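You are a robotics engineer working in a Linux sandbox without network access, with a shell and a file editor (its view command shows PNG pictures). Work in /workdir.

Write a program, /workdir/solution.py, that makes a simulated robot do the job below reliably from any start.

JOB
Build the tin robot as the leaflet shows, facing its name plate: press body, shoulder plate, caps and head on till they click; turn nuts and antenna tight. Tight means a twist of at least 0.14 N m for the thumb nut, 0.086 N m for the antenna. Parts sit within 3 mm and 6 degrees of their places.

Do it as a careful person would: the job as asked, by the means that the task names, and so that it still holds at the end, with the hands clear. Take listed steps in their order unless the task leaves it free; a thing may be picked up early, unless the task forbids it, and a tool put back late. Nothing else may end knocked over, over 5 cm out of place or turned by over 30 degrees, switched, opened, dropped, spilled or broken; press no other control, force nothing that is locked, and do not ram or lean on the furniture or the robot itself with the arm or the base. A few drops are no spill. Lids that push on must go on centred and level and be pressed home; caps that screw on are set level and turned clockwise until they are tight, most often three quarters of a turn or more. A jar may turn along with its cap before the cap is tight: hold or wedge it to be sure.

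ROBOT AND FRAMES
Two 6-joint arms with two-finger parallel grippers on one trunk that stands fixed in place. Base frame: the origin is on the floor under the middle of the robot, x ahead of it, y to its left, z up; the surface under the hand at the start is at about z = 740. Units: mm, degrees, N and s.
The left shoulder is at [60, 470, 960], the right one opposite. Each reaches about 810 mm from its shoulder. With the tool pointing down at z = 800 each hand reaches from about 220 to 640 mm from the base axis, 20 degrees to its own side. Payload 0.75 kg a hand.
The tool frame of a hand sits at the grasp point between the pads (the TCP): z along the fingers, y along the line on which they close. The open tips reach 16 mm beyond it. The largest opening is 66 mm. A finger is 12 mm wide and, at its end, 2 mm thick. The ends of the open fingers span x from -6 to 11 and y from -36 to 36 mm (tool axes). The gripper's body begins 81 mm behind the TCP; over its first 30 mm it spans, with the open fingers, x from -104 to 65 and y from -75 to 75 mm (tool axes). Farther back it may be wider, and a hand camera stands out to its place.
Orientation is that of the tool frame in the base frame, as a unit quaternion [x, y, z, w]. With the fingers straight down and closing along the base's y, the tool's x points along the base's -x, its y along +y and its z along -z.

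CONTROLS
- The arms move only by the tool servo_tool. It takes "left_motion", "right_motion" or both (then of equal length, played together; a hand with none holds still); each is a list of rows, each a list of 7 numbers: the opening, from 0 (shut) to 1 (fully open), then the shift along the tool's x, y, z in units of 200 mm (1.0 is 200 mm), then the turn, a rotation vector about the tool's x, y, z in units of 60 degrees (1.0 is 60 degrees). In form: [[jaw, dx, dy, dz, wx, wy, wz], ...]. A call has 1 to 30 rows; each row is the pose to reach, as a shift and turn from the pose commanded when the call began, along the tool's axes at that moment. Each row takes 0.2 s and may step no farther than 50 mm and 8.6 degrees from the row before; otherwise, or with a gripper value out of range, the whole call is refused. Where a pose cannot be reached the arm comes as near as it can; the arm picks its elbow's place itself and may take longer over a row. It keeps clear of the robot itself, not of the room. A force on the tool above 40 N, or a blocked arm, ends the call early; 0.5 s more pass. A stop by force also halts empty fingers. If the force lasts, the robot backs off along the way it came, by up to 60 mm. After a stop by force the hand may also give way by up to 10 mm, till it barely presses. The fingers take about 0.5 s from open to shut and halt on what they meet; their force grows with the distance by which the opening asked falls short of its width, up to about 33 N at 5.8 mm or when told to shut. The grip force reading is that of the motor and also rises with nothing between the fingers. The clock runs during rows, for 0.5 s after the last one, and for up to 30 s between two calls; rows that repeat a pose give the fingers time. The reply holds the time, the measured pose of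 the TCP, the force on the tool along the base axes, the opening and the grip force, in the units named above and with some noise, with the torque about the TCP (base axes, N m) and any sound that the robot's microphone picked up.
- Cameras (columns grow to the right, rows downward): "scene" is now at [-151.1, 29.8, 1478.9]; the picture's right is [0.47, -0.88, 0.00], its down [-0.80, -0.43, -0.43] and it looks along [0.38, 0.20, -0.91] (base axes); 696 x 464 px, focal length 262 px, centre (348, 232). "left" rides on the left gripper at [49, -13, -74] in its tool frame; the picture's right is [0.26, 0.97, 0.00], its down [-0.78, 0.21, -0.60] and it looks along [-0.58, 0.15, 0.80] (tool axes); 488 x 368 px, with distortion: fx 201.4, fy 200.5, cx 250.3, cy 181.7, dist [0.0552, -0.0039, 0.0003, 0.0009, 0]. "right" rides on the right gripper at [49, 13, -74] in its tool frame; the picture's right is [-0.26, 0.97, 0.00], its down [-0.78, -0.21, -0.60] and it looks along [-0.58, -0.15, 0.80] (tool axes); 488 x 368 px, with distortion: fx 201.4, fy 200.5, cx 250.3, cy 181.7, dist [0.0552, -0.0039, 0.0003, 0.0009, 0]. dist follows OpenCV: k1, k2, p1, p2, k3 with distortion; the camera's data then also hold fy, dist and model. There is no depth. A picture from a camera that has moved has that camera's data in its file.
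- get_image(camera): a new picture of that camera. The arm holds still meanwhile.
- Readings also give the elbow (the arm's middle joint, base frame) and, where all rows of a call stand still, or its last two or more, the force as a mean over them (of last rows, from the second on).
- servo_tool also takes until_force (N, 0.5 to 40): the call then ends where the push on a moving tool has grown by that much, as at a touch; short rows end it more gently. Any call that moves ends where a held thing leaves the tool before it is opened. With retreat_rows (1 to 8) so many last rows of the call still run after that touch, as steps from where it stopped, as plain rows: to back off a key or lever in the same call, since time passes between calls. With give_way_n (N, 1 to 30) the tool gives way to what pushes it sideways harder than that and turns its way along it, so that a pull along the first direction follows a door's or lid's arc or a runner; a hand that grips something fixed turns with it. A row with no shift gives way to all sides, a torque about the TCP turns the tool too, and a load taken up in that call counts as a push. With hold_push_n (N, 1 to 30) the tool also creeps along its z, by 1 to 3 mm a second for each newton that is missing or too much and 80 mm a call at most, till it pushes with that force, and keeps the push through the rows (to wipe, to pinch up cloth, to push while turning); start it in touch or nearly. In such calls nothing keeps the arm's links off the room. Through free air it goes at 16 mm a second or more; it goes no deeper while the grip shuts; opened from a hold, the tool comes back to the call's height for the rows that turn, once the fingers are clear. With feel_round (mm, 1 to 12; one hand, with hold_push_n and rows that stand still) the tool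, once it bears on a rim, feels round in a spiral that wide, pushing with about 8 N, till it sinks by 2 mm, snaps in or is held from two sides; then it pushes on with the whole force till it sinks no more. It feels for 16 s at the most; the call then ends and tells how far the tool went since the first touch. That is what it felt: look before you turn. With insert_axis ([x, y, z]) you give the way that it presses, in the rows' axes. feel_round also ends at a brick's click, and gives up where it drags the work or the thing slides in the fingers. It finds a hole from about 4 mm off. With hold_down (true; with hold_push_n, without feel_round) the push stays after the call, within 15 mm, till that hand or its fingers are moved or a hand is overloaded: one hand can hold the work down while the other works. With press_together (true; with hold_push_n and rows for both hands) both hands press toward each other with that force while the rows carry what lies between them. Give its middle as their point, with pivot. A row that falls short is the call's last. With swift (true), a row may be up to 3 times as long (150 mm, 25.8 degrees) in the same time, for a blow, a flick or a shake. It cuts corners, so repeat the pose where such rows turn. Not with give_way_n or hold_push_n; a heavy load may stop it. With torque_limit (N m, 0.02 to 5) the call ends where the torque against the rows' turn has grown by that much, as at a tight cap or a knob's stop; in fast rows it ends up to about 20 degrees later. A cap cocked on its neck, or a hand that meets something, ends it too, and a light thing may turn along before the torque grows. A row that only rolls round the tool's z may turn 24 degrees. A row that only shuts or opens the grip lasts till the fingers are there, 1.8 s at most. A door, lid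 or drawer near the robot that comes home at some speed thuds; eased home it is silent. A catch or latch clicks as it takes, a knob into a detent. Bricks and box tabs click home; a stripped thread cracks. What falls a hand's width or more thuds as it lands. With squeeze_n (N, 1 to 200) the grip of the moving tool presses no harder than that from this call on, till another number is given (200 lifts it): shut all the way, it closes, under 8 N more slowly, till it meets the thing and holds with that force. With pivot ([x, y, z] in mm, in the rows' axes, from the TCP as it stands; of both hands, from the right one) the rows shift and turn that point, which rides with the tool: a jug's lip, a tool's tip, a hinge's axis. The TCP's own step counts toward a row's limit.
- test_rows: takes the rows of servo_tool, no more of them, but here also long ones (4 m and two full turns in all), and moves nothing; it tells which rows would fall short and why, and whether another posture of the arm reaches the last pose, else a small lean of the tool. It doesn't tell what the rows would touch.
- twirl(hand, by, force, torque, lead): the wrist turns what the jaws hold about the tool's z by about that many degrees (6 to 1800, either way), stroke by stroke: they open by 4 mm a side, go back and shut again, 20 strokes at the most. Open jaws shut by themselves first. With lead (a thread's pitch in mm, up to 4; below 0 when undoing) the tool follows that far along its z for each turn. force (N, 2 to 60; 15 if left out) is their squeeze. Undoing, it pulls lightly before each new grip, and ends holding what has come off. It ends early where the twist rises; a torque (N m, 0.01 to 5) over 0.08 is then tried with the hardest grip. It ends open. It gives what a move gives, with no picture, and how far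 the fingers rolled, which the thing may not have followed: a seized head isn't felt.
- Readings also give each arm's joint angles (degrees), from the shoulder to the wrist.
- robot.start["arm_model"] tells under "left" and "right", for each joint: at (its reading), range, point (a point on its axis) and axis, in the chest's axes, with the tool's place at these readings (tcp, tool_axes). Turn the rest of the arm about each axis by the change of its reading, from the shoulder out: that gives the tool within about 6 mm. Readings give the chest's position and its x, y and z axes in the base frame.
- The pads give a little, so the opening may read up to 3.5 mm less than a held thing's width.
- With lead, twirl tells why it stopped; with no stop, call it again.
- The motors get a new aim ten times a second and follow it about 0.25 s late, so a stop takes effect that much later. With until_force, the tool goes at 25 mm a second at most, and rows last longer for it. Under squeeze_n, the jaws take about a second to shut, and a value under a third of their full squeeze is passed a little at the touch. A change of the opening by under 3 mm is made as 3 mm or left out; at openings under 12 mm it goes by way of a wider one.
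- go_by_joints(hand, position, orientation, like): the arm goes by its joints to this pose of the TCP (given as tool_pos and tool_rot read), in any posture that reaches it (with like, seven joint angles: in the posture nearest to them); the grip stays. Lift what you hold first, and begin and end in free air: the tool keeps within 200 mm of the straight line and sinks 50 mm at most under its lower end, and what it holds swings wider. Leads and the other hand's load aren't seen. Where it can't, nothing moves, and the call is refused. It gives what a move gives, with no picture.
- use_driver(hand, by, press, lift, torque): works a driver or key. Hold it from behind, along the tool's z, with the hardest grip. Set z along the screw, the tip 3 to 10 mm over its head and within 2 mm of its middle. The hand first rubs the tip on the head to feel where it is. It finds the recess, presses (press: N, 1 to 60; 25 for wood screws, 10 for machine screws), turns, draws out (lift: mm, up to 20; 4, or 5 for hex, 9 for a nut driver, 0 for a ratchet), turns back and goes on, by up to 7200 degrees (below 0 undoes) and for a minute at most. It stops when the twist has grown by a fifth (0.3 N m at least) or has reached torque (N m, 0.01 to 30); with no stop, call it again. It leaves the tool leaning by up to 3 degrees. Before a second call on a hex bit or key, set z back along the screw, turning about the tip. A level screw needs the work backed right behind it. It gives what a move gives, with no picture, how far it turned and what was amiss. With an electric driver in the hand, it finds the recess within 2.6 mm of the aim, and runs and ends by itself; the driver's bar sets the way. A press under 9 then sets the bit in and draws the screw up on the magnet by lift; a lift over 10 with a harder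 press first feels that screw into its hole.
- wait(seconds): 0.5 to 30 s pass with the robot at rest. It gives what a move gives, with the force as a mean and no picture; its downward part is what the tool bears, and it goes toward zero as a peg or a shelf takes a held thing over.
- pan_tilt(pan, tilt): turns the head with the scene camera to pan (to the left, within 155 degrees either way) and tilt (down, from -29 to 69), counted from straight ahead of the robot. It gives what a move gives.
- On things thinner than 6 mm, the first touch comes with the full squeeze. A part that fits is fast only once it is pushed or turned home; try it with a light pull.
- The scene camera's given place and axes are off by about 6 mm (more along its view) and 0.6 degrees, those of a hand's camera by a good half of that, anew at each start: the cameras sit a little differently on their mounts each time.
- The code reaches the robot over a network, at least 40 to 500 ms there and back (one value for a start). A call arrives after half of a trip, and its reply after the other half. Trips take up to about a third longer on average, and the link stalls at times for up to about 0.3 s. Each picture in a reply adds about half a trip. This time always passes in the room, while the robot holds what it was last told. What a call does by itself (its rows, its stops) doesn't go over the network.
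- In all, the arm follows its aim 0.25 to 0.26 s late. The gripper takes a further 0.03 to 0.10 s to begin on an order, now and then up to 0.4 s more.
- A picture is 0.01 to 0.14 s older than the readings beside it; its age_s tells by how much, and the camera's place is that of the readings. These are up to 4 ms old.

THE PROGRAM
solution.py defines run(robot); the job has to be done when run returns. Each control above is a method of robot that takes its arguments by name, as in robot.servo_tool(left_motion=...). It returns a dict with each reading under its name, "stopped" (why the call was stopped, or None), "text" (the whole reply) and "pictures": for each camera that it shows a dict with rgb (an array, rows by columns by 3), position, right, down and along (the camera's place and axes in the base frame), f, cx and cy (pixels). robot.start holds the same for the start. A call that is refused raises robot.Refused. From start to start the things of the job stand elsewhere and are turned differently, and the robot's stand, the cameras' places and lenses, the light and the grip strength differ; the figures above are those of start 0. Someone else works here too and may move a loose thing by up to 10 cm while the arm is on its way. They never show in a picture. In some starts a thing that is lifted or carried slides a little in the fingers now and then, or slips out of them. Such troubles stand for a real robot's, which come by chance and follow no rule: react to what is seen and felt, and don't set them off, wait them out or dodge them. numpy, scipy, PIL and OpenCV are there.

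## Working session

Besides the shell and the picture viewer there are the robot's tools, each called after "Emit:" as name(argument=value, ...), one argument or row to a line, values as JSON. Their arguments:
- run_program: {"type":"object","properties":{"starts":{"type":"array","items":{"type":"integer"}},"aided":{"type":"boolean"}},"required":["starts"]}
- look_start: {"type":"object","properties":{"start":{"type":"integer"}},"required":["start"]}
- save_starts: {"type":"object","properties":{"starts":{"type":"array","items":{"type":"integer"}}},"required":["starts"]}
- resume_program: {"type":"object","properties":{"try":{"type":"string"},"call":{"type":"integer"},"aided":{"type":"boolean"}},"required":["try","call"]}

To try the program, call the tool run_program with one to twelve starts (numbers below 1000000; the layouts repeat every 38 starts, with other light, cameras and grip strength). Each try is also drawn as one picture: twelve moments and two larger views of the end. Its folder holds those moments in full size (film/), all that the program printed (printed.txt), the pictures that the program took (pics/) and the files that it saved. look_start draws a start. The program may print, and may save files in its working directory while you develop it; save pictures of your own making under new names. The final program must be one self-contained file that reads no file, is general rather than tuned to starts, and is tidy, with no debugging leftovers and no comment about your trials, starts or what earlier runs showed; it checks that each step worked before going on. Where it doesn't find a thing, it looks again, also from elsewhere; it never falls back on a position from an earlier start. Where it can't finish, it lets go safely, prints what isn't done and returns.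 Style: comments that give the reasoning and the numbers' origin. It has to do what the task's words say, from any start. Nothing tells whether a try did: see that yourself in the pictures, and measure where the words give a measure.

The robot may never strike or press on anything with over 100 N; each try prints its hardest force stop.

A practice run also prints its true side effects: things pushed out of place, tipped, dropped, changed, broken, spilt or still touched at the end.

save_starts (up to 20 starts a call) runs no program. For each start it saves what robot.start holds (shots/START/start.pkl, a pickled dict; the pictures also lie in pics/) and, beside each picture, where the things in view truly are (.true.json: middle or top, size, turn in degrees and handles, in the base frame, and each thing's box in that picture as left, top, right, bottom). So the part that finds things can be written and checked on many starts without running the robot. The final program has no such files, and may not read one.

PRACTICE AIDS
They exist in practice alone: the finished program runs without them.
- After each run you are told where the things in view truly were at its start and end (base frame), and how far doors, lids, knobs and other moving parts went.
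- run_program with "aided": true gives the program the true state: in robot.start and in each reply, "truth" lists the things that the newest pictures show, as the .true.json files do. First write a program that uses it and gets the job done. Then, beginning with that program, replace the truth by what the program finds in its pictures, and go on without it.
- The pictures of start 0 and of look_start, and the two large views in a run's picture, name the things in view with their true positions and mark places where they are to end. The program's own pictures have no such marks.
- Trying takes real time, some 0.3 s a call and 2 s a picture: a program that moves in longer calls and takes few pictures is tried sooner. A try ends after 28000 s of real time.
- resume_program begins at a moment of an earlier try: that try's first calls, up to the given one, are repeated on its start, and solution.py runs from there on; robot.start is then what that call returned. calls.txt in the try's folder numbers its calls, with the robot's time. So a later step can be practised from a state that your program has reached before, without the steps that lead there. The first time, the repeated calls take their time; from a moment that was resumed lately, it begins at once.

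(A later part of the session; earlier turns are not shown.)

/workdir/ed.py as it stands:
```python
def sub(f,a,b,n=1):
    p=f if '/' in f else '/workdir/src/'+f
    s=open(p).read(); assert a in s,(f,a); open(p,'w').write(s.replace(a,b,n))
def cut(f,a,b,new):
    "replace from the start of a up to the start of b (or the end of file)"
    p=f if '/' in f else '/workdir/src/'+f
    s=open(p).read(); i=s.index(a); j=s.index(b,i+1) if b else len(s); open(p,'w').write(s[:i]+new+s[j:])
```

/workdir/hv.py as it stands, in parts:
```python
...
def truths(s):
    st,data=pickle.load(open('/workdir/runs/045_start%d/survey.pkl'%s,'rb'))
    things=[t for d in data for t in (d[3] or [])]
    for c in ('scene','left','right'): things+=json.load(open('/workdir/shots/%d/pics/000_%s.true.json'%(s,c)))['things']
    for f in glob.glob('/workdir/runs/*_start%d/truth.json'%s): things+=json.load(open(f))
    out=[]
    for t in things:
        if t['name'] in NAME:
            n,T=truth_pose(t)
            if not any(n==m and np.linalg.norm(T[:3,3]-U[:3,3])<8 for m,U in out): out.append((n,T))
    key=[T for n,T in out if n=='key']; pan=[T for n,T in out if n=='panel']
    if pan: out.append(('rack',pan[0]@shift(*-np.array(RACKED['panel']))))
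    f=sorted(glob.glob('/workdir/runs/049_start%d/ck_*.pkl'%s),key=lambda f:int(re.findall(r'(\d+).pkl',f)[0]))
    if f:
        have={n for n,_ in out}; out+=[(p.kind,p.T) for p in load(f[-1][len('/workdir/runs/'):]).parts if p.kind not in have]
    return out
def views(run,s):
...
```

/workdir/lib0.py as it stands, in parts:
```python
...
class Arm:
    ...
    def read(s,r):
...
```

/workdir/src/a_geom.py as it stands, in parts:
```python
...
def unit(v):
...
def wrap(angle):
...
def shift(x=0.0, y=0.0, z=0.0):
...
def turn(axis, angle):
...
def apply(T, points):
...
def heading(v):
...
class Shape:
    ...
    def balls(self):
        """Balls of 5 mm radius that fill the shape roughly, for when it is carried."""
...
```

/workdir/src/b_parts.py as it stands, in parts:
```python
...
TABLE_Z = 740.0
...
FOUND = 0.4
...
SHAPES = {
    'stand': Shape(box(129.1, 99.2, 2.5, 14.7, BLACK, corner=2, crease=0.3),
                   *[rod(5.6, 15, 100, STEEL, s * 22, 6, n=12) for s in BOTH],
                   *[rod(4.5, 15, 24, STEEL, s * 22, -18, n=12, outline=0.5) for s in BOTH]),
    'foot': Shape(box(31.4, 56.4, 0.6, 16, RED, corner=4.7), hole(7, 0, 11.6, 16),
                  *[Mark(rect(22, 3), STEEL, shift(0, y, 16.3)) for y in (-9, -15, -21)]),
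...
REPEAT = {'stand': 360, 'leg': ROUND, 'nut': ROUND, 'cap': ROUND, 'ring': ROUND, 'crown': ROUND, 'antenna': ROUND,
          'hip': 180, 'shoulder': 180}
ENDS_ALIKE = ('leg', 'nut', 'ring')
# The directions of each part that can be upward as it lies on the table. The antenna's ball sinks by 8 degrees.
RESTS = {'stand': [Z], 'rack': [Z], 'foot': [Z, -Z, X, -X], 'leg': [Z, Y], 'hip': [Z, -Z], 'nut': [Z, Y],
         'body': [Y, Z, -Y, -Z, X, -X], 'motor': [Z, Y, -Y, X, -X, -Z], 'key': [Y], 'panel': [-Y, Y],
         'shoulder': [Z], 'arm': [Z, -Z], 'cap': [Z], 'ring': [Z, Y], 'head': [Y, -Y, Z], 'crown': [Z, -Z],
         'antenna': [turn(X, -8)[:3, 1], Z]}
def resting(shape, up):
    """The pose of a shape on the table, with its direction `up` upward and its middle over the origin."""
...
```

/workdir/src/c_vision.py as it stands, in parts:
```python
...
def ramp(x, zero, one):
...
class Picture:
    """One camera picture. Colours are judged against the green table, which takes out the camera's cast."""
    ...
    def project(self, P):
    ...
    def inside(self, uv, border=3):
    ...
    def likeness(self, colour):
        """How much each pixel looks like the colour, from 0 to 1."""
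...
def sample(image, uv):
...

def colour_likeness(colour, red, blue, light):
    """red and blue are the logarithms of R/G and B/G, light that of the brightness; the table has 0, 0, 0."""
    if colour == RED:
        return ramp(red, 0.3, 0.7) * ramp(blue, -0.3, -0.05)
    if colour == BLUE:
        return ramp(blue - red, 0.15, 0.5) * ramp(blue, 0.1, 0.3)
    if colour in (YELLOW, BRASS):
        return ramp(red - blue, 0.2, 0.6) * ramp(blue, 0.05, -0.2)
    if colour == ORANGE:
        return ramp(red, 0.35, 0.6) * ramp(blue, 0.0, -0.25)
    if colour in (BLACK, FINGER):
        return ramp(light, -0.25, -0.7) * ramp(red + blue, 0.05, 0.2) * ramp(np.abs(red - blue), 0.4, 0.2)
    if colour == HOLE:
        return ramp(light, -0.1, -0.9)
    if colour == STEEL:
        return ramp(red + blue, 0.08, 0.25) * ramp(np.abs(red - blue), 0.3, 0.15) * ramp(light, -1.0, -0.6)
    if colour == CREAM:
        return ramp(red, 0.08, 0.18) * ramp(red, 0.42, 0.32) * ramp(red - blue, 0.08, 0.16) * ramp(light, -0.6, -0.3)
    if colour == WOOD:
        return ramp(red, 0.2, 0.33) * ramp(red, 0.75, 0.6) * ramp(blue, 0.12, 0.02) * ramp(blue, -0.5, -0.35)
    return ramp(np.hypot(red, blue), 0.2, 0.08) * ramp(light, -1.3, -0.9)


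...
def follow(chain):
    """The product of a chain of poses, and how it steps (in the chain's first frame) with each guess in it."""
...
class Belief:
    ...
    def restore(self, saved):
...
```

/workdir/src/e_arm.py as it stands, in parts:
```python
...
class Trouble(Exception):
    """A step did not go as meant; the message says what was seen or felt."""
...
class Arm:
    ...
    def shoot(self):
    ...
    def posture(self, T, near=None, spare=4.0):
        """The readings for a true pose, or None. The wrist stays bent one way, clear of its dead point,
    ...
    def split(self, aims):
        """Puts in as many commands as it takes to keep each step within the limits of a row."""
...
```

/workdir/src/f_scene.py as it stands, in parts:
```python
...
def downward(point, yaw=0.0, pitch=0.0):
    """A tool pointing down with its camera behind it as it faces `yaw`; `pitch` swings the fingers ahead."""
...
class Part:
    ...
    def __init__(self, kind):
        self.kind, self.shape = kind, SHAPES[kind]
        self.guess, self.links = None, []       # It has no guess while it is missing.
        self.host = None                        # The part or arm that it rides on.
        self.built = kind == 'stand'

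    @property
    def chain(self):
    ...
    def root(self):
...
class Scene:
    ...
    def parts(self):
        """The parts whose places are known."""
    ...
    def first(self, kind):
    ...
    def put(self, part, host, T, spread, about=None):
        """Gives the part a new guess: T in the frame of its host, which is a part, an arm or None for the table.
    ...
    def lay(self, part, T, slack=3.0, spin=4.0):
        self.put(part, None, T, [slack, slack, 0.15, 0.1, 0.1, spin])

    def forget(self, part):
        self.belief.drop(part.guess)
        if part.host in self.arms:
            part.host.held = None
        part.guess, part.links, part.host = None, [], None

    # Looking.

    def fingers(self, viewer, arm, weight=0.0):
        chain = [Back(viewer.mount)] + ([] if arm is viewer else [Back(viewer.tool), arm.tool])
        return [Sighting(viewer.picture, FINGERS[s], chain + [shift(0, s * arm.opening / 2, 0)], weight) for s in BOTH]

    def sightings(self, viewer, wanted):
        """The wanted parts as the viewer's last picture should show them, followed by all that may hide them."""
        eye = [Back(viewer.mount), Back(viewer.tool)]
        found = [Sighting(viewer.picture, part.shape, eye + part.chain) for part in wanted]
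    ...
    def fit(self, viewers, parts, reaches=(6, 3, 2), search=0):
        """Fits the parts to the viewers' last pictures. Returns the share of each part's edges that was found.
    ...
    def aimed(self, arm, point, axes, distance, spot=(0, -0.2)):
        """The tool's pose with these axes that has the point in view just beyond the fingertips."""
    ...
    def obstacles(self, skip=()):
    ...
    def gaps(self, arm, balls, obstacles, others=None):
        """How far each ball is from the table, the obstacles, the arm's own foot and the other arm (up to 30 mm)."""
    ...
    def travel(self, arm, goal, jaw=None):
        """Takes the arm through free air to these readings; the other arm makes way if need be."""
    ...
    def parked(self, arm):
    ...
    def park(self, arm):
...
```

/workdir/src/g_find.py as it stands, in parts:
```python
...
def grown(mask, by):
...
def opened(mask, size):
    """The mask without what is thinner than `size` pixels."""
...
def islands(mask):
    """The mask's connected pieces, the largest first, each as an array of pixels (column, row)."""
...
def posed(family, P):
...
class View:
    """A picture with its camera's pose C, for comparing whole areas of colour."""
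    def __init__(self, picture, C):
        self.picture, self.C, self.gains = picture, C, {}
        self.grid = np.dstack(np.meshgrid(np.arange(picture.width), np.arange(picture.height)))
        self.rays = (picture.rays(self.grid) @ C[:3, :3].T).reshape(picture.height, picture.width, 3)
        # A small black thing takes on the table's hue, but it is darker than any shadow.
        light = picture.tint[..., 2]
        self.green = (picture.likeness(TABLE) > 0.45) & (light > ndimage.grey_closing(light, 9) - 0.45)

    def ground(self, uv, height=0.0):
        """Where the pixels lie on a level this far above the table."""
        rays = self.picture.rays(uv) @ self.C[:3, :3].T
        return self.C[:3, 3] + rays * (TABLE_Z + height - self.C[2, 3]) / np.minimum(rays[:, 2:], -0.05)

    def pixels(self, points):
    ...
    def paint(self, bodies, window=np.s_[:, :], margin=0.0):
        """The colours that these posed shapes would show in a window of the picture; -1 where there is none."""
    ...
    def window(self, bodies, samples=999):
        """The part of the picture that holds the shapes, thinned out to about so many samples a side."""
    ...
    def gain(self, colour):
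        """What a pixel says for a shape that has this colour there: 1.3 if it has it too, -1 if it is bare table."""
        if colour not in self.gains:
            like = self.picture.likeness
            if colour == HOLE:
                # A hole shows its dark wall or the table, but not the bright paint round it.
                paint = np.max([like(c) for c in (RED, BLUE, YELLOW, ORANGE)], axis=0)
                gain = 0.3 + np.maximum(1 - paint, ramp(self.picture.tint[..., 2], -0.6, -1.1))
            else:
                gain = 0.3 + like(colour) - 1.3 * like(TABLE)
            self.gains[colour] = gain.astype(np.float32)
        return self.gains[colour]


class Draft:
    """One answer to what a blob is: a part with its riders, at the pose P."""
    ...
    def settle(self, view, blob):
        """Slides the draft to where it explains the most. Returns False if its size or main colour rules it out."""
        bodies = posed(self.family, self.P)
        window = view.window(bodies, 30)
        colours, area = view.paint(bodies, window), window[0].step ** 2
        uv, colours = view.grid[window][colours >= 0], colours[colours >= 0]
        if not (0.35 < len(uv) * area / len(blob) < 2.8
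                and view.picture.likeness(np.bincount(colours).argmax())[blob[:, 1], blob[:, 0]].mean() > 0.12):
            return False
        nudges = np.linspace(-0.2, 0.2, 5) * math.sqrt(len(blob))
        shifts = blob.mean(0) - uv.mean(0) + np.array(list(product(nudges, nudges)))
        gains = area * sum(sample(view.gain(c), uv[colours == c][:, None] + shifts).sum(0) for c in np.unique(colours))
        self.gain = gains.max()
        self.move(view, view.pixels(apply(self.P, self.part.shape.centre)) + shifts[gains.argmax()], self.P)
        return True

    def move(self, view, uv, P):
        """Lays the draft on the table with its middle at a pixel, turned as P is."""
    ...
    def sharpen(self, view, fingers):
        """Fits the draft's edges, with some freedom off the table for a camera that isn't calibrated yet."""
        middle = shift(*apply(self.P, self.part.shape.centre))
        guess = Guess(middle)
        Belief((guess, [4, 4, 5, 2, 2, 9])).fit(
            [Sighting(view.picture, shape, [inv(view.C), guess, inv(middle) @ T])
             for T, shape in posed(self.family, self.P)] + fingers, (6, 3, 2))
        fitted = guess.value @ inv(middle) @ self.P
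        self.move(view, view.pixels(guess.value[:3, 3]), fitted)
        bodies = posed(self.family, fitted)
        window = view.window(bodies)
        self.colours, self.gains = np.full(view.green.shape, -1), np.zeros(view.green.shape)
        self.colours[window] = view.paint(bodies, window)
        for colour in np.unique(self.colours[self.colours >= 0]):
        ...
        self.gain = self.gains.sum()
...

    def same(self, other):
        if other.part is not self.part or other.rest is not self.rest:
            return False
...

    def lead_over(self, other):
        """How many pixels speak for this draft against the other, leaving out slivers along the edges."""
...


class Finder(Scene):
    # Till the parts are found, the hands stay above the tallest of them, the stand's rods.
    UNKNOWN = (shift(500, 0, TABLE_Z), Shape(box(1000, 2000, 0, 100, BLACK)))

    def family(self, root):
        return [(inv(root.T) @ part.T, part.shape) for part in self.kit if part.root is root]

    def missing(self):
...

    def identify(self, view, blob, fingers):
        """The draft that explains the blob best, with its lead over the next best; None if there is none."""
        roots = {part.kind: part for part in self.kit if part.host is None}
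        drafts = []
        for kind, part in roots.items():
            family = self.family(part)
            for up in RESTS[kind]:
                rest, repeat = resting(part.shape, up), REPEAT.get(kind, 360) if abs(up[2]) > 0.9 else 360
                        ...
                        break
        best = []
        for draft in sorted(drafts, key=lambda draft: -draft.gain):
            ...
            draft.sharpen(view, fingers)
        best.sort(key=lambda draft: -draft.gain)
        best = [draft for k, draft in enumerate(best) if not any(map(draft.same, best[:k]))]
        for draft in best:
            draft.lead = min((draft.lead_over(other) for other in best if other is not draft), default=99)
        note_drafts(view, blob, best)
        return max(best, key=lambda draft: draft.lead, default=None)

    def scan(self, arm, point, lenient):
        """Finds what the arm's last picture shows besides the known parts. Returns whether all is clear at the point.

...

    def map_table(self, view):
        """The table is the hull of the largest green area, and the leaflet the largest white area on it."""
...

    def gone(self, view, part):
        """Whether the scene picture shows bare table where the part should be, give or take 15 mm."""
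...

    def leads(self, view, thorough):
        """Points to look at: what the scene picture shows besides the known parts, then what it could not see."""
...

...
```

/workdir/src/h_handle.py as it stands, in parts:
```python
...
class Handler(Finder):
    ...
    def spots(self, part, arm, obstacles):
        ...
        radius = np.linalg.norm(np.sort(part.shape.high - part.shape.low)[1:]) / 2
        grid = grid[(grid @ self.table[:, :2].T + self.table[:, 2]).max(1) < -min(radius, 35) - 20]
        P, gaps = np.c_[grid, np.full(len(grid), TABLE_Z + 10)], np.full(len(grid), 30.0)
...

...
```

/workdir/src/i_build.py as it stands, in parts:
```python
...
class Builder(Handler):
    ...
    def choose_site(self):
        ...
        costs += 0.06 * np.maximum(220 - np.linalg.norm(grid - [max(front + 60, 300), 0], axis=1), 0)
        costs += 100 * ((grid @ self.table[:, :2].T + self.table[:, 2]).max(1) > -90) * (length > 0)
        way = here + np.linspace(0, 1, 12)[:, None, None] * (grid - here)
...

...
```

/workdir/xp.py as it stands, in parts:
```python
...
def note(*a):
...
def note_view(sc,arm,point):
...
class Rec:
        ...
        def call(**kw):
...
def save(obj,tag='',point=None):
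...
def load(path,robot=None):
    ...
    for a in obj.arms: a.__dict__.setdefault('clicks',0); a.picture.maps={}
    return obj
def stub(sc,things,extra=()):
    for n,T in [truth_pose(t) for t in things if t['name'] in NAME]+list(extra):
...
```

View /workdir/v/a.png

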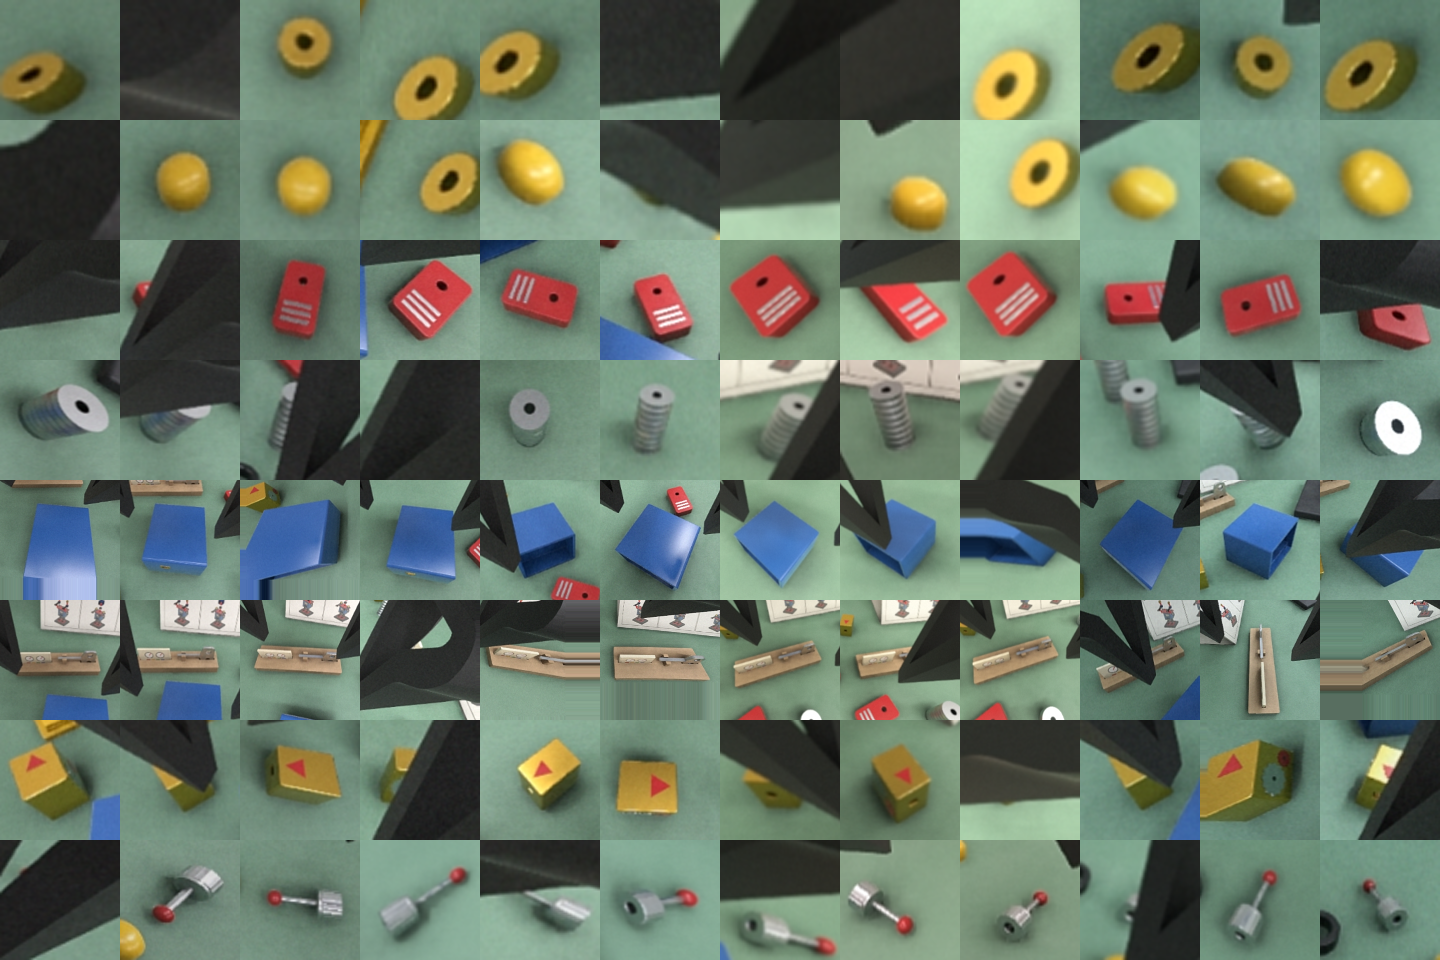

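```bash
cd /workdir && python - <<'E'
from ed import *
cut('g_find.py',"        # A small black thing takes","\n    def ground","""        # A hole or a small black thing takes on the hue round it, but it is darker than any shadow.
        light = picture.tint[..., 2]
        self.pit = ramp(ndimage.grey_closing(light, 13) - light, 0.3, 0.7)
        self.bare = ramp(np.hypot(*np.moveaxis(picture.tint[..., :2], 2, 0)), 0.16, 0.07) * ramp(light, -1.3, -0.9) * (1 - self.pit)
        self.green = self.bare > 0.4
""")
cut('g_find.py',"            like = self.picture.likeness\n","            self.gains[colour] =","""            like = self.picture.likeness
            if colour == HOLE:
                # A hole shows its dark wall or the table, but not the bright paint round it.
                gain = 0.3 + np.maximum(1 - np.max([like(c) for c in (RED, BLUE, YELLOW, ORANGE)], axis=0), self.pit)
            elif colour == BLACK:
                gain = 0.3 + np.maximum(like(colour), self.pit) - 1.3 * self.bare
            else:
                # Steel mirrors the table, so the table's colour says less against it.
                gain = 0.3 + like(colour) * (1 - self.pit) - (0.7 if colour == STEEL else 1.3) * self.bare
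""")
sub('g_find.py',"nudges = np.linspace(-0.2, 0.2, 5) * math.sqrt(len(blob))","nudges = np.linspace(-0.3, 0.3, 7) * math.sqrt(len(uv) * area)")
sub('g_find.py',"        roots = {part.kind: part for part in self.kit if part.host is None}\n","        roots = {part.kind: part for part in sorted(self.kit, key=lambda part: part.handled) if part.host is None}\n")
sub('g_find.py',"for up in RESTS[kind]:","for up in RESTS[kind][:None if part.handled else 1]:")
sub('f_scene.py',"        self.built = kind == 'stand'\n","        self.built = kind == 'stand'\n        self.handled = False                    # Once a hand has been at it, it may lie any way up.\n")
sub('./xp.py',"    return obj\n","    for p in obj.kit: p.__dict__.setdefault('handled',False)\n    return obj\n")
E
cat > t3.py <<'E'
from hv import *
def blobs_of(sc,arm):
    picture=arm.picture; view, fingers = View(picture, arm.T @ arm.mount.value), sc.fingers(arm, arm)
    hiding = [(view.C @ follow(s.chain)[0], s.shape) for s in fingers]
    blocked = grown(view.paint(hiding, margin=1.0) >= 0, 3) | ~picture.inside(view.grid, 2)
    blocked |= view.paint([f for f in sc.fixtures if f is not sc.UNKNOWN], margin=1.0) >= 0
    rest=~view.green&~blocked; g=grown(blocked,1)
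    for blob in islands(opened(rest,2)):
        spot=view.ground(blob.mean(0),12)[0]
        if len(blob)>30 and np.linalg.norm(spot-view.C[:3,3])<320 and len(blob) * (apply(inv(view.C), spot)[2] / picture.f[0]) ** 2 > 110 and not g[blob[:,1],blob[:,0]].any():
            yield view,fingers,blob,spot
res=[]
for s in map(int,sys.argv[1].split(',')):
    tr=[(k,T) for k,T in truths(s) if k not in RACKED]
    for n,sc,arm in list(views(49,s))[:45]:
        for view,fingers,blob,spot in blobs_of(sc,arm):
            t=time.time(); d=sc.identify(view,blob,fingers); t=time.time()-t
            k,T=min(tr,key=lambda x:np.linalg.norm(apply(x[1],SHAPES[x[0]].centre)[:2]-spot[:2]))
            if d is None: res.append((k,s,n,len(blob),'none',0,0,0,0,t)); continue
            k,T=min(tr,key=lambda x:np.linalg.norm(apply(x[1],SHAPES[x[0]].centre)[:2]-apply(d.P,d.part.shape.centre)[:2]))
            rep=REPEAT.get(k,360) if T[2,2]>.9 else 360
            ok=k==d.part.kind and (rep==15 or abs(wrap(heading((d.P@inv(T))[:3,0])*360/rep))*rep/360<12 or k in('antenna','head'))
            saved=sc.belief.save()
            for p in sc.kit:
                if p.host is None and p.guess and np.linalg.norm(p.centre-spot)<45: sc.forget(p)
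            sc.lay(d.part,d.P,25,10); f=max(sc.fit([arm],[p for p in sc.kit if p.root is d.part],(4,2)).values()); sc.forget(d.part)
            res.append((k,s,n,len(blob),'ok' if ok else d.part.kind,d.quality,d.lead,f,d.gain,t))
pickle.dump(res,open('res_%s.pkl'%sys.argv[1][0],'wb'))
E
cat > t4.py <<'E'
import pickle,numpy as np
res=[r for s in '02' for r in pickle.load(open('res_%s.pkl'%s,'rb'))]
np.set_printoptions(precision=2,suppress=True,linewidth=200)
for k in sorted({r[0] for r in res}):
    g=np.array([r[5:] for r in res if r[0]==k and r[4]=='ok']); b=[r for r in res if r[0]==k and r[4]!='ok']
    print(k,len(g),*([] if not len(g) else ['q',np.percentile(g[:,0],[0,20,50]),'lead',np.percentile(g[:,1],[0,20,50]).round(),'fit',np.percentile(g[:,2],[0,20,50]),'t %.1f'%g[:,4].mean()]))
    if b: print('     BAD',' | '.join('%d/%d n%d %s q%.2f l%d f%.2f'%r[1:8] if r[4]!='none' else '%d/%d n%d none'%r[1:4] for r in b[:14]))
E
(timeout 550 python t3.py 0,1 & timeout 550 python t3.py 2,3; wait) && python t4.py
```

```text
antenna 17 q [0.13 0.45 0.55] lead [66. 99. 99.] fit [0.38 0.62 0.66] t 0.1
     BAD 2/27 n228 cap q0.89 l15 f0.85 | 2/59 n428 cap q0.94 l23 f0.86 | 2/97 n397 cap q0.97 l30 f0.84 | 2/99 n306 cap q0.93 l22 f0.85 | 2/101 n348 cap q0.90 l20 f0.85 | 3/105 n78 none
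arm 22 q [0.53 0.67 0.71] lead [99. 99. 99.] fit [0.43 0.74 0.75] t 0.2
     BAD 1/49 n677 cap q0.97 l59 f0.85 | 1/72 n479 cap q1.00 l50 f0.86 | 1/74 n449 cap q1.00 l41 f0.85 | 1/76 n499 cap q0.98 l52 f0.86
body 4 q [0.95 0.96 0.98] lead [0. 1. 2.] fit [0.77 0.79 0.81] t 0.7
     BAD 3/13 n10775 body q0.99 l0 f0.83
cap 29 q [0.8  0.86 0.95] lead [10. 20. 35.] fit [0.23 0.85 0.86] t 0.1
     BAD 1/93 n270 nut q0.71 l11 f0.85
crown 20 q [0.59 0.83 0.87] lead [45. 99. 99.] fit [0.4  0.84 0.85] t 0.1
foot 39 q [0.72 0.78 0.88] lead [ 12.  78. 165.] fit [0.49 0.73 0.81] t 0.2
     BAD 2/24 n894 foot q0.70 l17 f0.52 | 2/54 n1104 foot q0.75 l31 f0.53
head 10 q [0.89 0.94 0.95] lead [ 56.  88. 126.] fit [0.74 0.77 0.8 ] t 0.5
     BAD 2/8 n111 antenna q0.46 l5 f0.28
hip 6 q [0.94 0.99 0.99] lead [ 286. 1007. 1234.] fit [0.77 0.78 0.79] t 0.2
leg 33 q [0.37 0.48 0.57] lead [99. 99. 99.] fit [0.19 0.49 0.73] t 0.1
     BAD 2/10 n100 antenna q0.31 l0 f0.21
motor 14 q [0.8  0.87 0.91] lead [ 2. 27. 90.] fit [0.7  0.74 0.76] t 0.3
nut 50 q [0.36 0.7  0.79] lead [ 2. 13. 21.] fit [0.33 0.84 0.85] t 0.1
rack 8 q [0.81 0.81 0.9 ] lead [175. 334. 394.] fit [0.71 0.79 0.8 ] t 0.2
     BAD 0/36 n6900 rack q0.91 l465 f0.76
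ring 12 q [0.64 0.7  0.76] lead [99. 99. 99.] fit [0.66 0.69 0.74] t 0.1
shoulder 8 q [0.84 0.94 0.96] lead [  99.  417. 2264.] fit [0.66 0.71 0.74] t 0.1
stand 2 q [0.79 0.8  0.81] lead [124. 163. 222.] fit [0.71 0.71 0.71] t 0.9
     BAD 1/44 n53 none | 1/103 n3906 stand q0.51 l14 f0.34 | 2/59 n4905 stand q0.57 l32 f0.42 | 2/68 n7764 stand q0.78 l286 f0.51
```

```bash
cd /workdir && cat > t2.py <<'E'
from hv import *
sys.argv=['','']; src=open('t3.py').read().split('res=[]')[0]; exec(src)
ims=[]
for s,N in ((0,34),(0,36),(2,24),(2,68)):
  for n,sc,arm in views(49,s):
    if n==N:
        for view,fingers,blob,spot in blobs_of(sc,arm):
            if len(blob)>6000 or N==24 and len(blob)==894:
                d=sc.identify(view,blob,fingers); w=view.window(posed(d.family,d.P)); w=np.s_[max(w[0].start-10,0):w[0].stop+10,max(w[1].start-10,0):w[1].stop+10]
                pic=arm.picture; pal=np.array([[0,90,0],[0,0,255],[255,0,0],[0,255,255],[0,200,200],[0,128,255],[0,0,0],[160,160,160],[200,240,255],[60,110,160],[255,0,255],[9,9,9],[0,90,0]],np.uint8)
                row=[pic.rgb[w][:,:,::-1].astype(np.uint8),pal[d.colours[w]]]+[np.dstack([np.clip(m[w]*255,0,255)]*3).astype(np.uint8) for m in (view.bare,pic.likeness(CREAM),pic.likeness(WOOD),pic.likeness(STEEL))]
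                ims.append(np.hstack([cv2.resize(r,(260,220),interpolation=0) for r in row]))
cv2.imwrite('v/a.png',np.vstack(ims))
E
python t2.py
```

```text
(no output)
```

View /workdir/v/a.png

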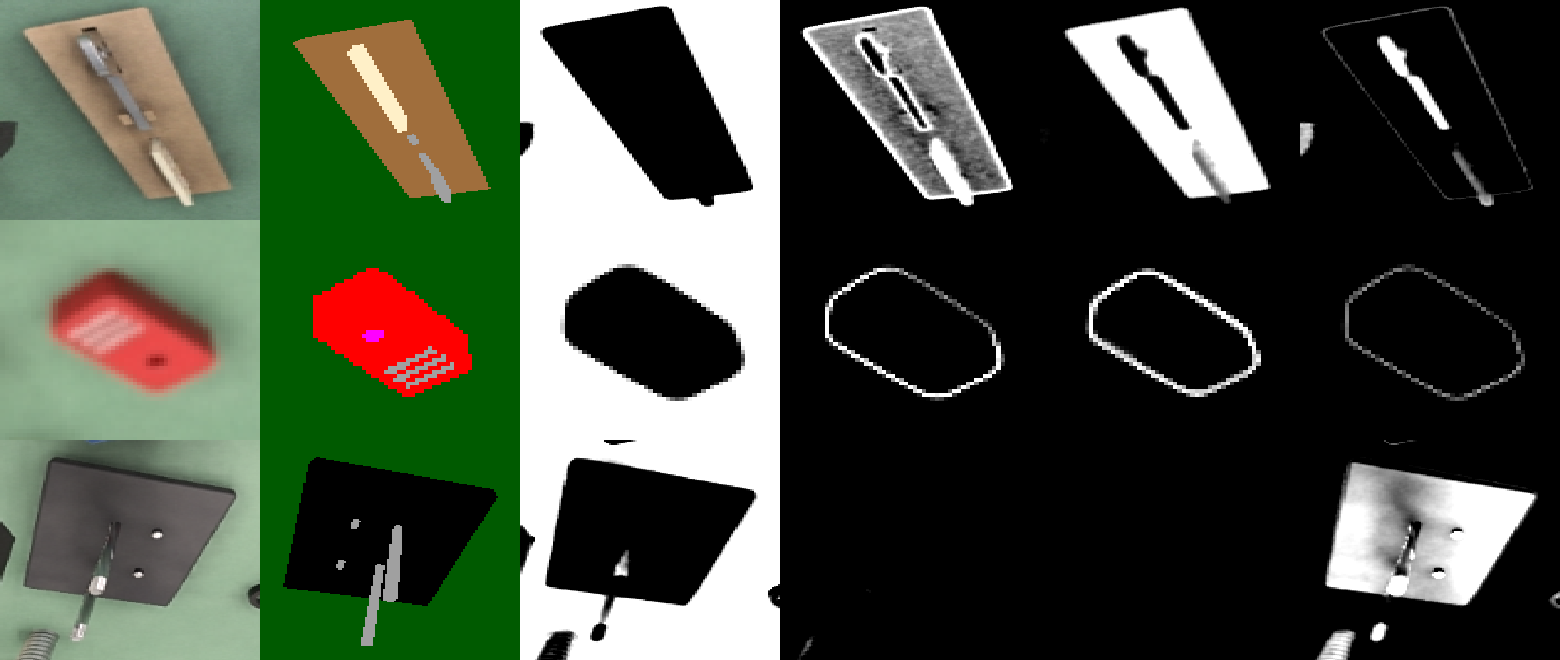

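```bash
cd /workdir && cat > t2.py <<'E'
from hv import *
acc={}
for s in range(4):
    tr=[(k,T) for k,T in truths(s) if k not in RACKED]
    for n,sc,arm in list(views(49,s))[::3]:
        ps=[p for p in sc.parts if 0<apply(inv(arm.T@arm.mount.value),p.centre)[2]<300 and any(k==p.root.kind and np.abs(T-p.root.T)[:3,:3].max()<.2 or k==p.kind and REPEAT.get(k)==15 and p.T[2,2]>.9 for k,T in tr)]
        if not ps: continue
        f=sc.fit([arm],ps,(8,4,2),20); v=View(arm.picture,arm.T@arm.mount.value)
        fing=grown(v.paint([(v.C@follow(x.chain)[0],x.shape) for x in sc.fingers(arm,arm)],margin=1.)>=0,3)
        for p in ps:
            if f[p]>.65 and p.host is None:
                col=v.paint(posed(sc.family(p),p.T)); col[fing]=-1
                for c in np.unique(col[col>=0]):
                    m=col==c; m2=ndimage.binary_erosion(m); m=m2 if m2.sum()>3 else m
                    acc.setdefault((int(c),p.kind),[]).append(np.median(arm.picture.tint[m],0))
N='TABLE RED BLUE YELLOW BRASS ORANGE BLACK STEEL CREAM WOOD HOLE'.split()
for (c,k),a in sorted(acc.items()): print(N[c],k,len(a),np.median(a,0),np.std(a,0))
E
python t2.py
```

```text
RED antenna 6 [ 1.05  0.13 -0.48] [0.09 0.02 0.05]
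RED arm 3 [ 0.91  0.11 -0.42] [0.09 0.03 0.08]
RED foot 30 [ 1.17  0.16 -0.33] [0.12 0.03 0.22]
RED head 19 [ 0.97  0.14 -0.79] [0.29 0.06 0.19]
RED motor 3 [ 1.07 -0.08 -0.33] [0.32 0.1  0.23]
RED rack 8 [ 0.38 -0.03 -0.17] [0.02 0.01 0.11]
RED shoulder 18 [ 1.03  0.16 -0.23] [0.3  0.01 0.27]
BLUE arm 5 [-0.24  0.58 -0.33] [0.03 0.04 0.27]
BLUE body 21 [-0.24  0.58 -0.31] [0.05 0.04 0.36]
BLUE head 25 [-0.22  0.55 -0.36] [0.03 0.07 0.27]
BLUE rack 8 [ 0.29  0.05 -0.16] [0.01 0.02 0.1 ]
YELLOW cap 29 [ 0.39 -0.81 -0.19] [0.06 0.13 0.18]
YELLOW rack 8 [ 0.34 -0.09 -0.12] [0.01 0.03 0.09]
BRASS body 5 [ 0.11  0.   -0.5 ] [0.05 0.15 0.24]
BRASS motor 3 [ 0.24 -0.64 -0.2 ] [0.07 0.18 0.37]
ORANGE crown 5 [ 0.74 -0.4  -0.11] [0.07 0.04 0.05]
BLACK ring 11 [ 0.13  0.11 -0.84] [0.06 0.05 0.26]
BLACK stand 24 [ 0.2   0.16 -0.62] [0.02 0.01 0.18]
STEEL antenna 6 [0.17 0.14 0.13] [0.02 0.01 0.06]
STEEL arm 4 [0.18 0.13 0.04] [0.01 0.01 0.07]
STEEL foot 27 [0.36 0.15 0.26] [0.08 0.02 0.14]
STEEL head 14 [ 0.12  0.16 -0.24] [0.04 0.03 0.21]
STEEL leg 13 [ 0.18  0.11 -0.08] [0.04 0.03 0.29]
STEEL rack 14 [ 0.27 -0.02 -0.14] [0.04 0.06 0.15]
STEEL shoulder 14 [ 0.48  0.14 -0.3 ] [0.23 0.03 0.17]
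STEEL stand 16 [ 0.18  0.14 -0.53] [0.03 0.03 0.34]
CREAM rack 10 [0.27 0.01 0.19] [0.01 0.02 0.09]
WOOD rack 19 [ 0.35 -0.08 -0.02] [0.02 0.02 0.21]
HOLE antenna 3 [ 0.07  0.07 -0.37] [0.01 0.04 0.29]
HOLE arm 4 [-0.13  0.35 -1.3 ] [0.2  0.21 0.22]
HOLE crown 4 [ 0.88 -0.58 -1.08] [0.11 0.23 0.3 ]
HOLE foot 25 [ 1.5   0.16 -1.44] [0.31 0.06 0.27]
HOLE head 6 [-0.24  0.54 -0.89] [0.08 0.09 0.42]
HOLE leg 13 [ 0.18  0.12 -0.96] [0.07 0.06 0.28]
HOLE ring 9 [ 0.03  0.02 -0.78] [0.01 0.01 0.34]
```

```bash
cd /workdir && python - <<'E'
from ed import *
cut('g_find.py',"        fitted = guess.value @ inv(middle) @ self.P\n","    def same(self","""        self.show(view, guess.value @ inv(middle) @ self.P)

    def show(self, view, fitted):
        \"\"\"Paints the draft at the pose that was fitted, and sums up what the picture says for it.\"\"\"
        self.fitted, bodies = fitted, posed(self.family, fitted)
        self.move(view, view.pixels(apply(fitted, self.part.shape.centre)), fitted)
        window = view.window(bodies)
        self.colours = np.full(view.green.shape, -1)
        self.colours[window] = view.paint(bodies, window)
        self.gain = sum(view.gain(c)[self.colours == c].sum() for c in np.unique(self.colours) if c >= 0)
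        self.quality = self.gain / 1.3 / max((self.colours >= 0).sum(), 1)
        return self

    def reversed(self, view):
        \"\"\"The draft turned end for end within the same outline, so that only its marks can tell the two apart.\"\"\"
        middle = self.part.shape.centre
        fitted = self.fitted @ shift(*middle) @ turn(self.rest[2, :3], 180) @ shift(*-middle)
        return Draft(self.part, self.family, self.rest, None).show(view, fitted)

""")
cut('g_find.py',"    def lead_over(self","\n\nclass Finder","""    def lead_over(self, other, view):
        \"\"\"How many pixels speak for this draft against the other, leaving out slivers along the edges.\"\"\"
        differ = opened(self.colours != other.colours, 2)
        own, rival = self.colours[differ], other.colours[differ]
        # Brightness counts for a third, as it changes with the shade.
        mine, theirs, seen = (tint * [1, 1, 0.3] for tint in (TINTS[own], TINTS[rival], view.picture.tint[differ]))
        votes = ((2 * seen - mine - theirs) * (mine - theirs)).sum(1) / (((mine - theirs) ** 2).sum(1) + 1e-6)
        holes = (own == HOLE) * 1 - (rival == HOLE)
        return np.where(holes, holes * (2 * view.pit[differ] - 1), np.clip(votes, -1, 1)).sum()
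""")
cut('g_find.py',"        best.sort(key=lambda draft: -draft.gain)\n","        note_drafts","""        best.sort(key=lambda draft: -draft.gain)
        best[1:1] = [draft.reversed(view) for draft in best[:1]]
        best = [draft for k, draft in enumerate(best) if not any(map(draft.same, best[:k]))]
        for draft in best:
            draft.lead = min((draft.lead_over(other, view) for other in best if other is not draft), default=99)
""")
sub('c_vision.py',"def colour_likeness(","""# The usual tints of the colours from TABLE to HOLE, in the measures of colour_likeness; the last is that of no part.
TINTS = np.array([(0, 0, 0), (1.1, 0.15, -0.35), (-0.24, 0.58, -0.3), (0.35, -0.7, -0.2), (0.35, -0.7, -0.2), (0.74, -0.4, -0.1),
                  (0.18, 0.15, -0.75), (0.18, 0.14, 0), (0.27, 0, 0.25), (0.35, -0.08, 0), (0.2, 0.1, -1.2), (0, 0, 0)])


def colour_likeness(""")
sub('./hv.py',"out+=[(p.kind,p.T) for p in load(f[-1][len('/workdir/runs/'):]).parts if p.kind not in have]","out+=[(p.kind,p.T) for p in load(f[-1][len('/workdir/runs/'):]).parts if p.kind not in have and not (p.kind=='cap' and any(n=='nut' and np.linalg.norm(T[:3,3]-p.T[:3,3])<20 for n,T in out))]")
E
(timeout 550 python t3.py 0,1 & timeout 550 python t3.py 2,3; wait) && python t4.py
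```

```text
antenna 17 q [0.27 0.45 0.55] lead [ 14.  78. 260.] fit [0.38 0.62 0.67] t 0.1
     BAD 2/27 n228 cap q0.89 l15 f0.85 | 2/59 n428 cap q0.94 l31 f0.86 | 2/97 n397 cap q0.97 l28 f0.84 | 2/99 n306 cap q0.93 l18 f0.85 | 2/101 n348 cap q0.90 l23 f0.85 | 3/105 n78 none
arm 22 q [0.53 0.67 0.71] lead [263. 470. 787.] fit [0.43 0.74 0.75] t 0.2
     BAD 1/49 n677 cap q0.97 l50 f0.85 | 1/72 n479 cap q1.00 l36 f0.86 | 1/74 n449 cap q1.00 l33 f0.85 | 1/76 n499 cap q0.98 l37 f0.86
body 2 q [0.98 0.99 0.99] lead [ 0.  9. 22.] fit [0.81 0.82 0.82] t 0.7
     BAD 0/23 n8963 body q0.97 l1 f0.81 | 1/86 n8802 body q0.95 l3 f0.80 | 3/13 n10775 body q0.99 l0 f0.83
cap 29 q [0.8  0.86 0.95] lead [13. 20. 33.] fit [0.23 0.85 0.86] t 0.1
crown 20 q [0.59 0.83 0.87] lead [99. 99. 99.] fit [0.4  0.84 0.85] t 0.1
foot 41 q [0.7  0.77 0.88] lead [ 33. 151. 289.] fit [0.49 0.72 0.81] t 0.2
head 10 q [0.89 0.94 0.95] lead [225. 351. 478.] fit [0.74 0.77 0.8 ] t 0.6
     BAD 2/8 n111 antenna q0.46 l10 f0.34
hip 6 q [0.94 0.99 0.99] lead [ 269.  858. 1091.] fit [0.77 0.78 0.79] t 0.3
leg 30 q [0.41 0.5  0.58] lead [99. 99. 99.] fit [0.2  0.69 0.73] t 0.1
     BAD 1/21 n591 antenna q0.62 l26 f0.40 | 1/52 n828 antenna q0.67 l25 f0.37 | 2/10 n100 antenna q0.31 l6 f0.21 | 3/38 n745 antenna q0.73 l120 f0.43
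motor 14 q [0.8  0.87 0.91] lead [ 22.  55. 117.] fit [0.7  0.74 0.76] t 0.4
nut 48 q [0.65 0.71 0.79] lead [ 4. 10. 25.] fit [0.33 0.84 0.85] t 0.1
     BAD 2/8 n211 cap q0.69 l0 f0.85 | 2/84 n413 antenna q0.27 l2 f0.36 | 3/67 n550 antenna q0.30 l7 f0.37
rack 9 q [0.81 0.81 0.9 ] lead [162. 311. 408.] fit [0.71 0.79 0.81] t 0.2
ring 11 q [0.64 0.69 0.76] lead [99. 99. 99.] fit [0.66 0.68 0.73] t 0.1
     BAD 0/62 n823 leg q0.51 l110 f0.68
shoulder 8 q [0.84 0.94 0.96] lead [  99.  391. 2062.] fit [0.66 0.71 0.74] t 0.1
stand 3 q [0.79 0.8  0.8 ] lead [336. 364. 405.] fit [0.71 0.71 0.72] t 0.9
     BAD 1/44 n53 none | 1/103 n3906 stand q0.51 l35 f0.36 | 2/59 n4905 stand q0.57 l53 f0.42
```

```bash
cd /workdir && python - <<'E'
from ed import *
sub('f_scene.py',"        self.handled = False                    # Once a hand has been at it, it may lie any way up.\n","        self.ups = RESTS[kind][:1]              # Which of its directions may be upward.\n")
sub('f_scene.py',"        self.put(part, None, T, [slack, slack, 0.15, 0.1, 0.1, spin])\n","        self.put(part, None, T, [slack, slack, 0.15, 0.1, 0.1, spin])\n        part.ups = [T[2, :3]]\n")
sub('f_scene.py',"    # Looking.\n","""    def lose(self, part):
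        \"\"\"A part that fell or was struck may lie any way up.\"\"\"
        self.forget(part)
        part.ups = RESTS[part.kind]

    # Looking.
""")
sub('b_parts.py',"# The directions of each part that can be upward as it lies on the table. The antenna's ball sinks by 8 degrees.","# The directions of each part that can be upward as it lies on the table, first the one in which such a kit is\n# laid out. The antenna's ball sinks by 8 degrees.")
sub('./xp.py',"    for p in obj.kit: p.__dict__.setdefault('handled',False)\n","    for p in obj.kit: p.__dict__.setdefault('ups',RESTS[p.kind][:1])\n")
cut('g_find.py',"        roots = {part.kind","        best = []","""        ways = {(part.kind, *(up.round(1) + 0)): (part, up) for part in self.kit if part.host is None for up in part.ups}
        drafts = []
        for part, up in ways.values():
            family, rest = self.family(part), resting(part.shape, up)
            for yaw in range(0, REPEAT.get(part.kind, 360) if abs(up[2]) > 0.9 else 360, 15):
                draft = Draft(part, family, rest, None)
                draft.move(view, blob.mean(0), turn(Z, yaw) @ rest)
                if draft.settle(view, blob):
                    drafts.append(draft)
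                elif yaw == 0:
                    break
""")
sub('g_find.py',"if other.part is not self.part or other.rest is not self.rest:","if other.rest is not self.rest:")
cut('g_find.py',"    def scan(self","    def map_table",'''    def beyond_table(self, points):
        return (points[..., :2] @ self.table[:, :2].T + self.table[:, 2]).max(-1)

    def scan(self, arm, point, hunches):
        """Finds what the arm's last picture shows besides the known parts.

        A thing that is partly hidden, or that could as well be another, waits for a better view. If there
        is such a thing near the point, its place is returned, and what it seems to be is added to `hunches`."""
        picture, C = arm.picture, arm.T @ arm.mount.value
        known = sorted((part for part in self.parts if not isinstance(part.root.host, Arm)
                        and 0 < apply(inv(C), part.centre)[2] < 330
                        and picture.inside(picture.project(apply(inv(C), part.centre)))), key=lambda part: -part.shape.radius)
        if known:
            found = self.fit([arm], known, (8, 4, 2), 20)
            known = [part for part in known if found[part] > FOUND or part in self.hidden or part.built]
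        view, fingers = View(picture, arm.T @ arm.mount.value), self.fingers(arm, arm)
        hiding = [(view.C @ follow(s.chain)[0], s.shape) for s in fingers] + [f for f in self.fixtures if f is not self.UNKNOWN]
        blocked = grown(view.paint(hiding, margin=1.0) >= 0, 3) | ~picture.inside(view.grid, 2)
        blocked |= self.beyond_table(view.ground(view.grid)).reshape(blocked.shape) > 60
        rest = ~view.green & ~blocked & (view.paint([(part.T, part.shape) for part in known], margin=3.0) < 0)
        unclear, tried = None, np.zeros_like(rest)
        for _ in range(12):
            blobs = [(blob, view.ground(blob.mean(0), 12)[0]) for blob in islands(opened(rest & ~tried, 2)) if len(blob) > 30]
            # The smallest part covers 200 square millimetres, and steel may show only by half.
            blobs = [(blob, spot) for blob, spot in blobs if np.linalg.norm(spot - view.C[:3, 3]) < 330
                     and len(blob) * (apply(inv(view.C), spot)[2] / picture.f[0]) ** 2 > 100 and self.beyond_table(spot) < 10]
            if not blobs or not self.missing():
                break
            blob, spot = blobs[0]
            wanted = np.linalg.norm(view.ground(blob, 12) - point, axis=1).min() < 35
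            draft = None if grown(blocked, 1)[blob[:, 1], blob[:, 0]].any() else self.identify(view, blob, fingers)
            part = draft and (wanted or draft.lead > self.SURE) and self.adopt(arm, draft, known)
            if part and draft.lead > self.SURE:
                known += [member for member in self.kit if member.root is part]
                rest &= ~grown(draft.colours >= 0, 3)
                note('  found', part.kind, part.centre, part.T[2, :3], heading(part.T[:3, 0]))
                continue
            if part:
                hunches.append((draft.lead, part, part.T))
                self.forget(part)
            tried[blob[:, 1], blob[:, 0]] = True
            if wanted and unclear is None:
                unclear = spot
        return unclear

    def adopt(self, arm, draft, seen):
        """Takes the draft for a known part of its kind that should be near there, or else for a missing one."""
        kin = [part for part in self.kit if part.kind == draft.part.kind and part.host is None and part not in seen]
        spot = apply(draft.P, draft.part.shape.centre)
        kin = [part for part in kin if part.guess and np.linalg.norm(part.centre - spot) < 45] + [part for part in kin if not part.guess]
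        if not kin:
            return None
        part, saved = kin[0], self.belief.save()
        before = dict(vars(part))
        self.lay(part, draft.P, 25, 10)
        # The right shape has some 70 to 85 % of its edges in the picture, a wrong one up to 55 %.
        if max(self.fit([arm], [member for member in self.kit if member.root is part], (4, 2)).values()) > 0.6:
            return part
        self.belief.restore(saved)
        vars(part).update(before)
        return None

    def viewpoint(self, arm, point, yaws, pitches):
        facing = heading(point - arm.linkage.shoulder)
        for yaw, pitch, distance in product(yaws, pitches, (225, 255, 290)):
            q = arm.posture(self.aimed(arm, point, downward(point, facing + yaw, pitch), distance, (0, -0.4)))
            if q is not None and self.gaps(arm, arm.balls(q, Arm.FULL), self.obstacles(), ()).min() > 15:
                return q
        return None

    def inspect(self, point):
        """Looks at a point from above, then from round about, till it is clear what lies there."""
        arms = sorted(self.arms, key=lambda arm: np.linalg.norm(point - arm.linkage.shoulder) + 120 * self.parked(arm))
        arm = next((arm for arm in arms if self.viewpoint(arm, point, (0, 25, -25), (0, 12, 25, 40)) is not None), None)
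        if arm is None:
            return
        self.park(arm.other)
        hunches, aslant = [], (30, 20, 10, 0)
        for yaws, pitches in (((0, 25, -25), (0, 12, 25, 40)), ((60, 40), aslant), ((-60, -40), aslant), ((0, 15, -15), aslant),
                              ((130, 100), aslant), ((-130, -100), aslant)):
            q = self.viewpoint(arm, point, yaws, pitches)
            if q is not None:
                self.travel(arm, q, Arm.FULL)
                arm.shoot()
                note_view(self, arm, point)
                point = self.scan(arm, point, hunches)
                if point is None:
                    return
        for _, part, T in sorted(hunches, key=lambda hunch: -hunch[0])[:1]:
            if not part.guess:
                note('  hunch', part.kind, T[:3, 3])
                self.lay(part, T, 6, 4)

    def overview(self):
        \"\"\"A picture of the whole table, with the pixels that the arms cover.\"\"\"
        picture = Picture(self.robot.get_image(camera='scene')['pictures']['scene'])
        view = View(picture, picture.read)
        view.arms = np.zeros_like(view.green)
        for *centre, radius in np.concatenate([arm.balls() for arm in self.arms]):
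            way = centre - view.C[:3, 3]
            view.arms |= view.rays @ unit(way) > math.cos((radius + 25) / np.linalg.norm(way))
        return view

''')
cut('g_find.py',"    def leads(self",None,'''    def leads(self, view):
        """Points at which the scene picture shows something besides the known parts."""
        known = view.paint([body for body in self.obstacles() if body is not self.UNKNOWN], margin=9.0) >= 0
        inside = self.beyond_table(view.ground(view.grid)).reshape(known.shape) < -8
        blobs = islands(opened(~view.green & inside & ~known & ~view.arms, 2))
        return [view.ground(blob.mean(0), 12)[0] for blob in blobs if len(blob) > 7]

    def blind_spots(self, view):
        """Points round which the scene picture doesn't show all of the table, the most hidden first."""
        grid = np.array(list(product(range(230, 800, 95), range(-650, 800, 95), [TABLE_Z + 12])))
        round_about = grid[:, None] + np.array(list(product(*[range(-45, 46, 15)] * 2, [-12])))
        hidden = (sample(~view.green * np.float32(1), view.pixels(round_about)) * (self.beyond_table(round_about) < 0)).mean(1)
        return [grid[k] for k in np.argsort(-hidden) if hidden[k] > 0.05]

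    def take_stock(self, needed):
        """Checks that the loose parts are still where they were, and looks for the missing ones.

        Only for the kinds that are `needed` does it also search what the scene camera can't see."""
        if self.table is not None:
            view = self.overview()
            for part in self.parts:
                if part.host is None and self.gone(view, part):
                    note('gone', part.kind, part.centre)
                    self.forget(part)
        if not any(part.kind in needed or part not in self.sought for part in self.missing()):
            return
        for arm in self.arms:
            self.park(arm)
        self.left.call('pan_tilt', pan=0, tilt=50)
        view, visited = self.overview(), [self.left.T[:3, 3]]
        if self.table is None:
            self.map_table(view)

        def fresh(points):
            return [p for p in points if cdist([p], visited).min() > 20
                    and min(np.linalg.norm((p - arm.linkage.shoulder)[:2]) for arm in self.arms) < 800]

        self.fixtures.append(self.UNKNOWN)
        try:
            while self.missing():
                points = sorted(fresh(self.leads(view)), key=lambda p: np.linalg.norm(p - visited[-1]))
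                if not points and not set(needed) <= {part.kind for part in self.parts if not part.built or part.kind == 'stand'}:
                    points = fresh(self.blind_spots(view))
                if not points:
                    break
                visited.append(points[0])
                note('lead', points[0], len(points), [part.kind for part in self.missing()][:4])
                self.inspect(points[0])
        finally:
            self.fixtures.pop()
        self.sought = self.missing()
        for part in self.sought:
            self.lose(part)

    def seek(self, arm, part):
        """The part is not where it was thought to be; it may still be in the picture."""
        point, root = part.centre, part.root
        self.forget(root)
        self.scan(arm, point, [])
        if not root.guess:
            raise Trouble('the %s is not where it was' % root.kind)
''')
sub('g_find.py',"BLACK)))\n\n    def family","""BLACK)))
    SURE = 12       # A wrong draft leads by a few pixels at the most.
    sought = ()     # The parts that the last search did not find.

    def family""")
sub('h_handle.py',"grid = grid[(grid @ self.table[:, :2].T + self.table[:, 2]).max(1) < -min(radius, 35) - 20]","grid = grid[self.beyond_table(grid) < -min(radius, 35) - 20]")
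sub('i_build.py',"100 * ((grid @ self.table[:, :2].T + self.table[:, 2]).max(1) > -90)","100 * (self.beyond_table(grid) > -90)")
E
cat > solution.py <<'E'
import sys; sys.path.insert(0,'/workdir')
from xp import *
def run(robot):
    robot=Rec(robot); sc=Builder(robot); t=time.time()
    try: sc.take_stock(set(SHAPES))
    except Trouble as e: note('TROUBLE',e)
    save(sc,'stock'); note('missing',[p.kind for p in sc.missing()])
E
```

```text
(no output)
```

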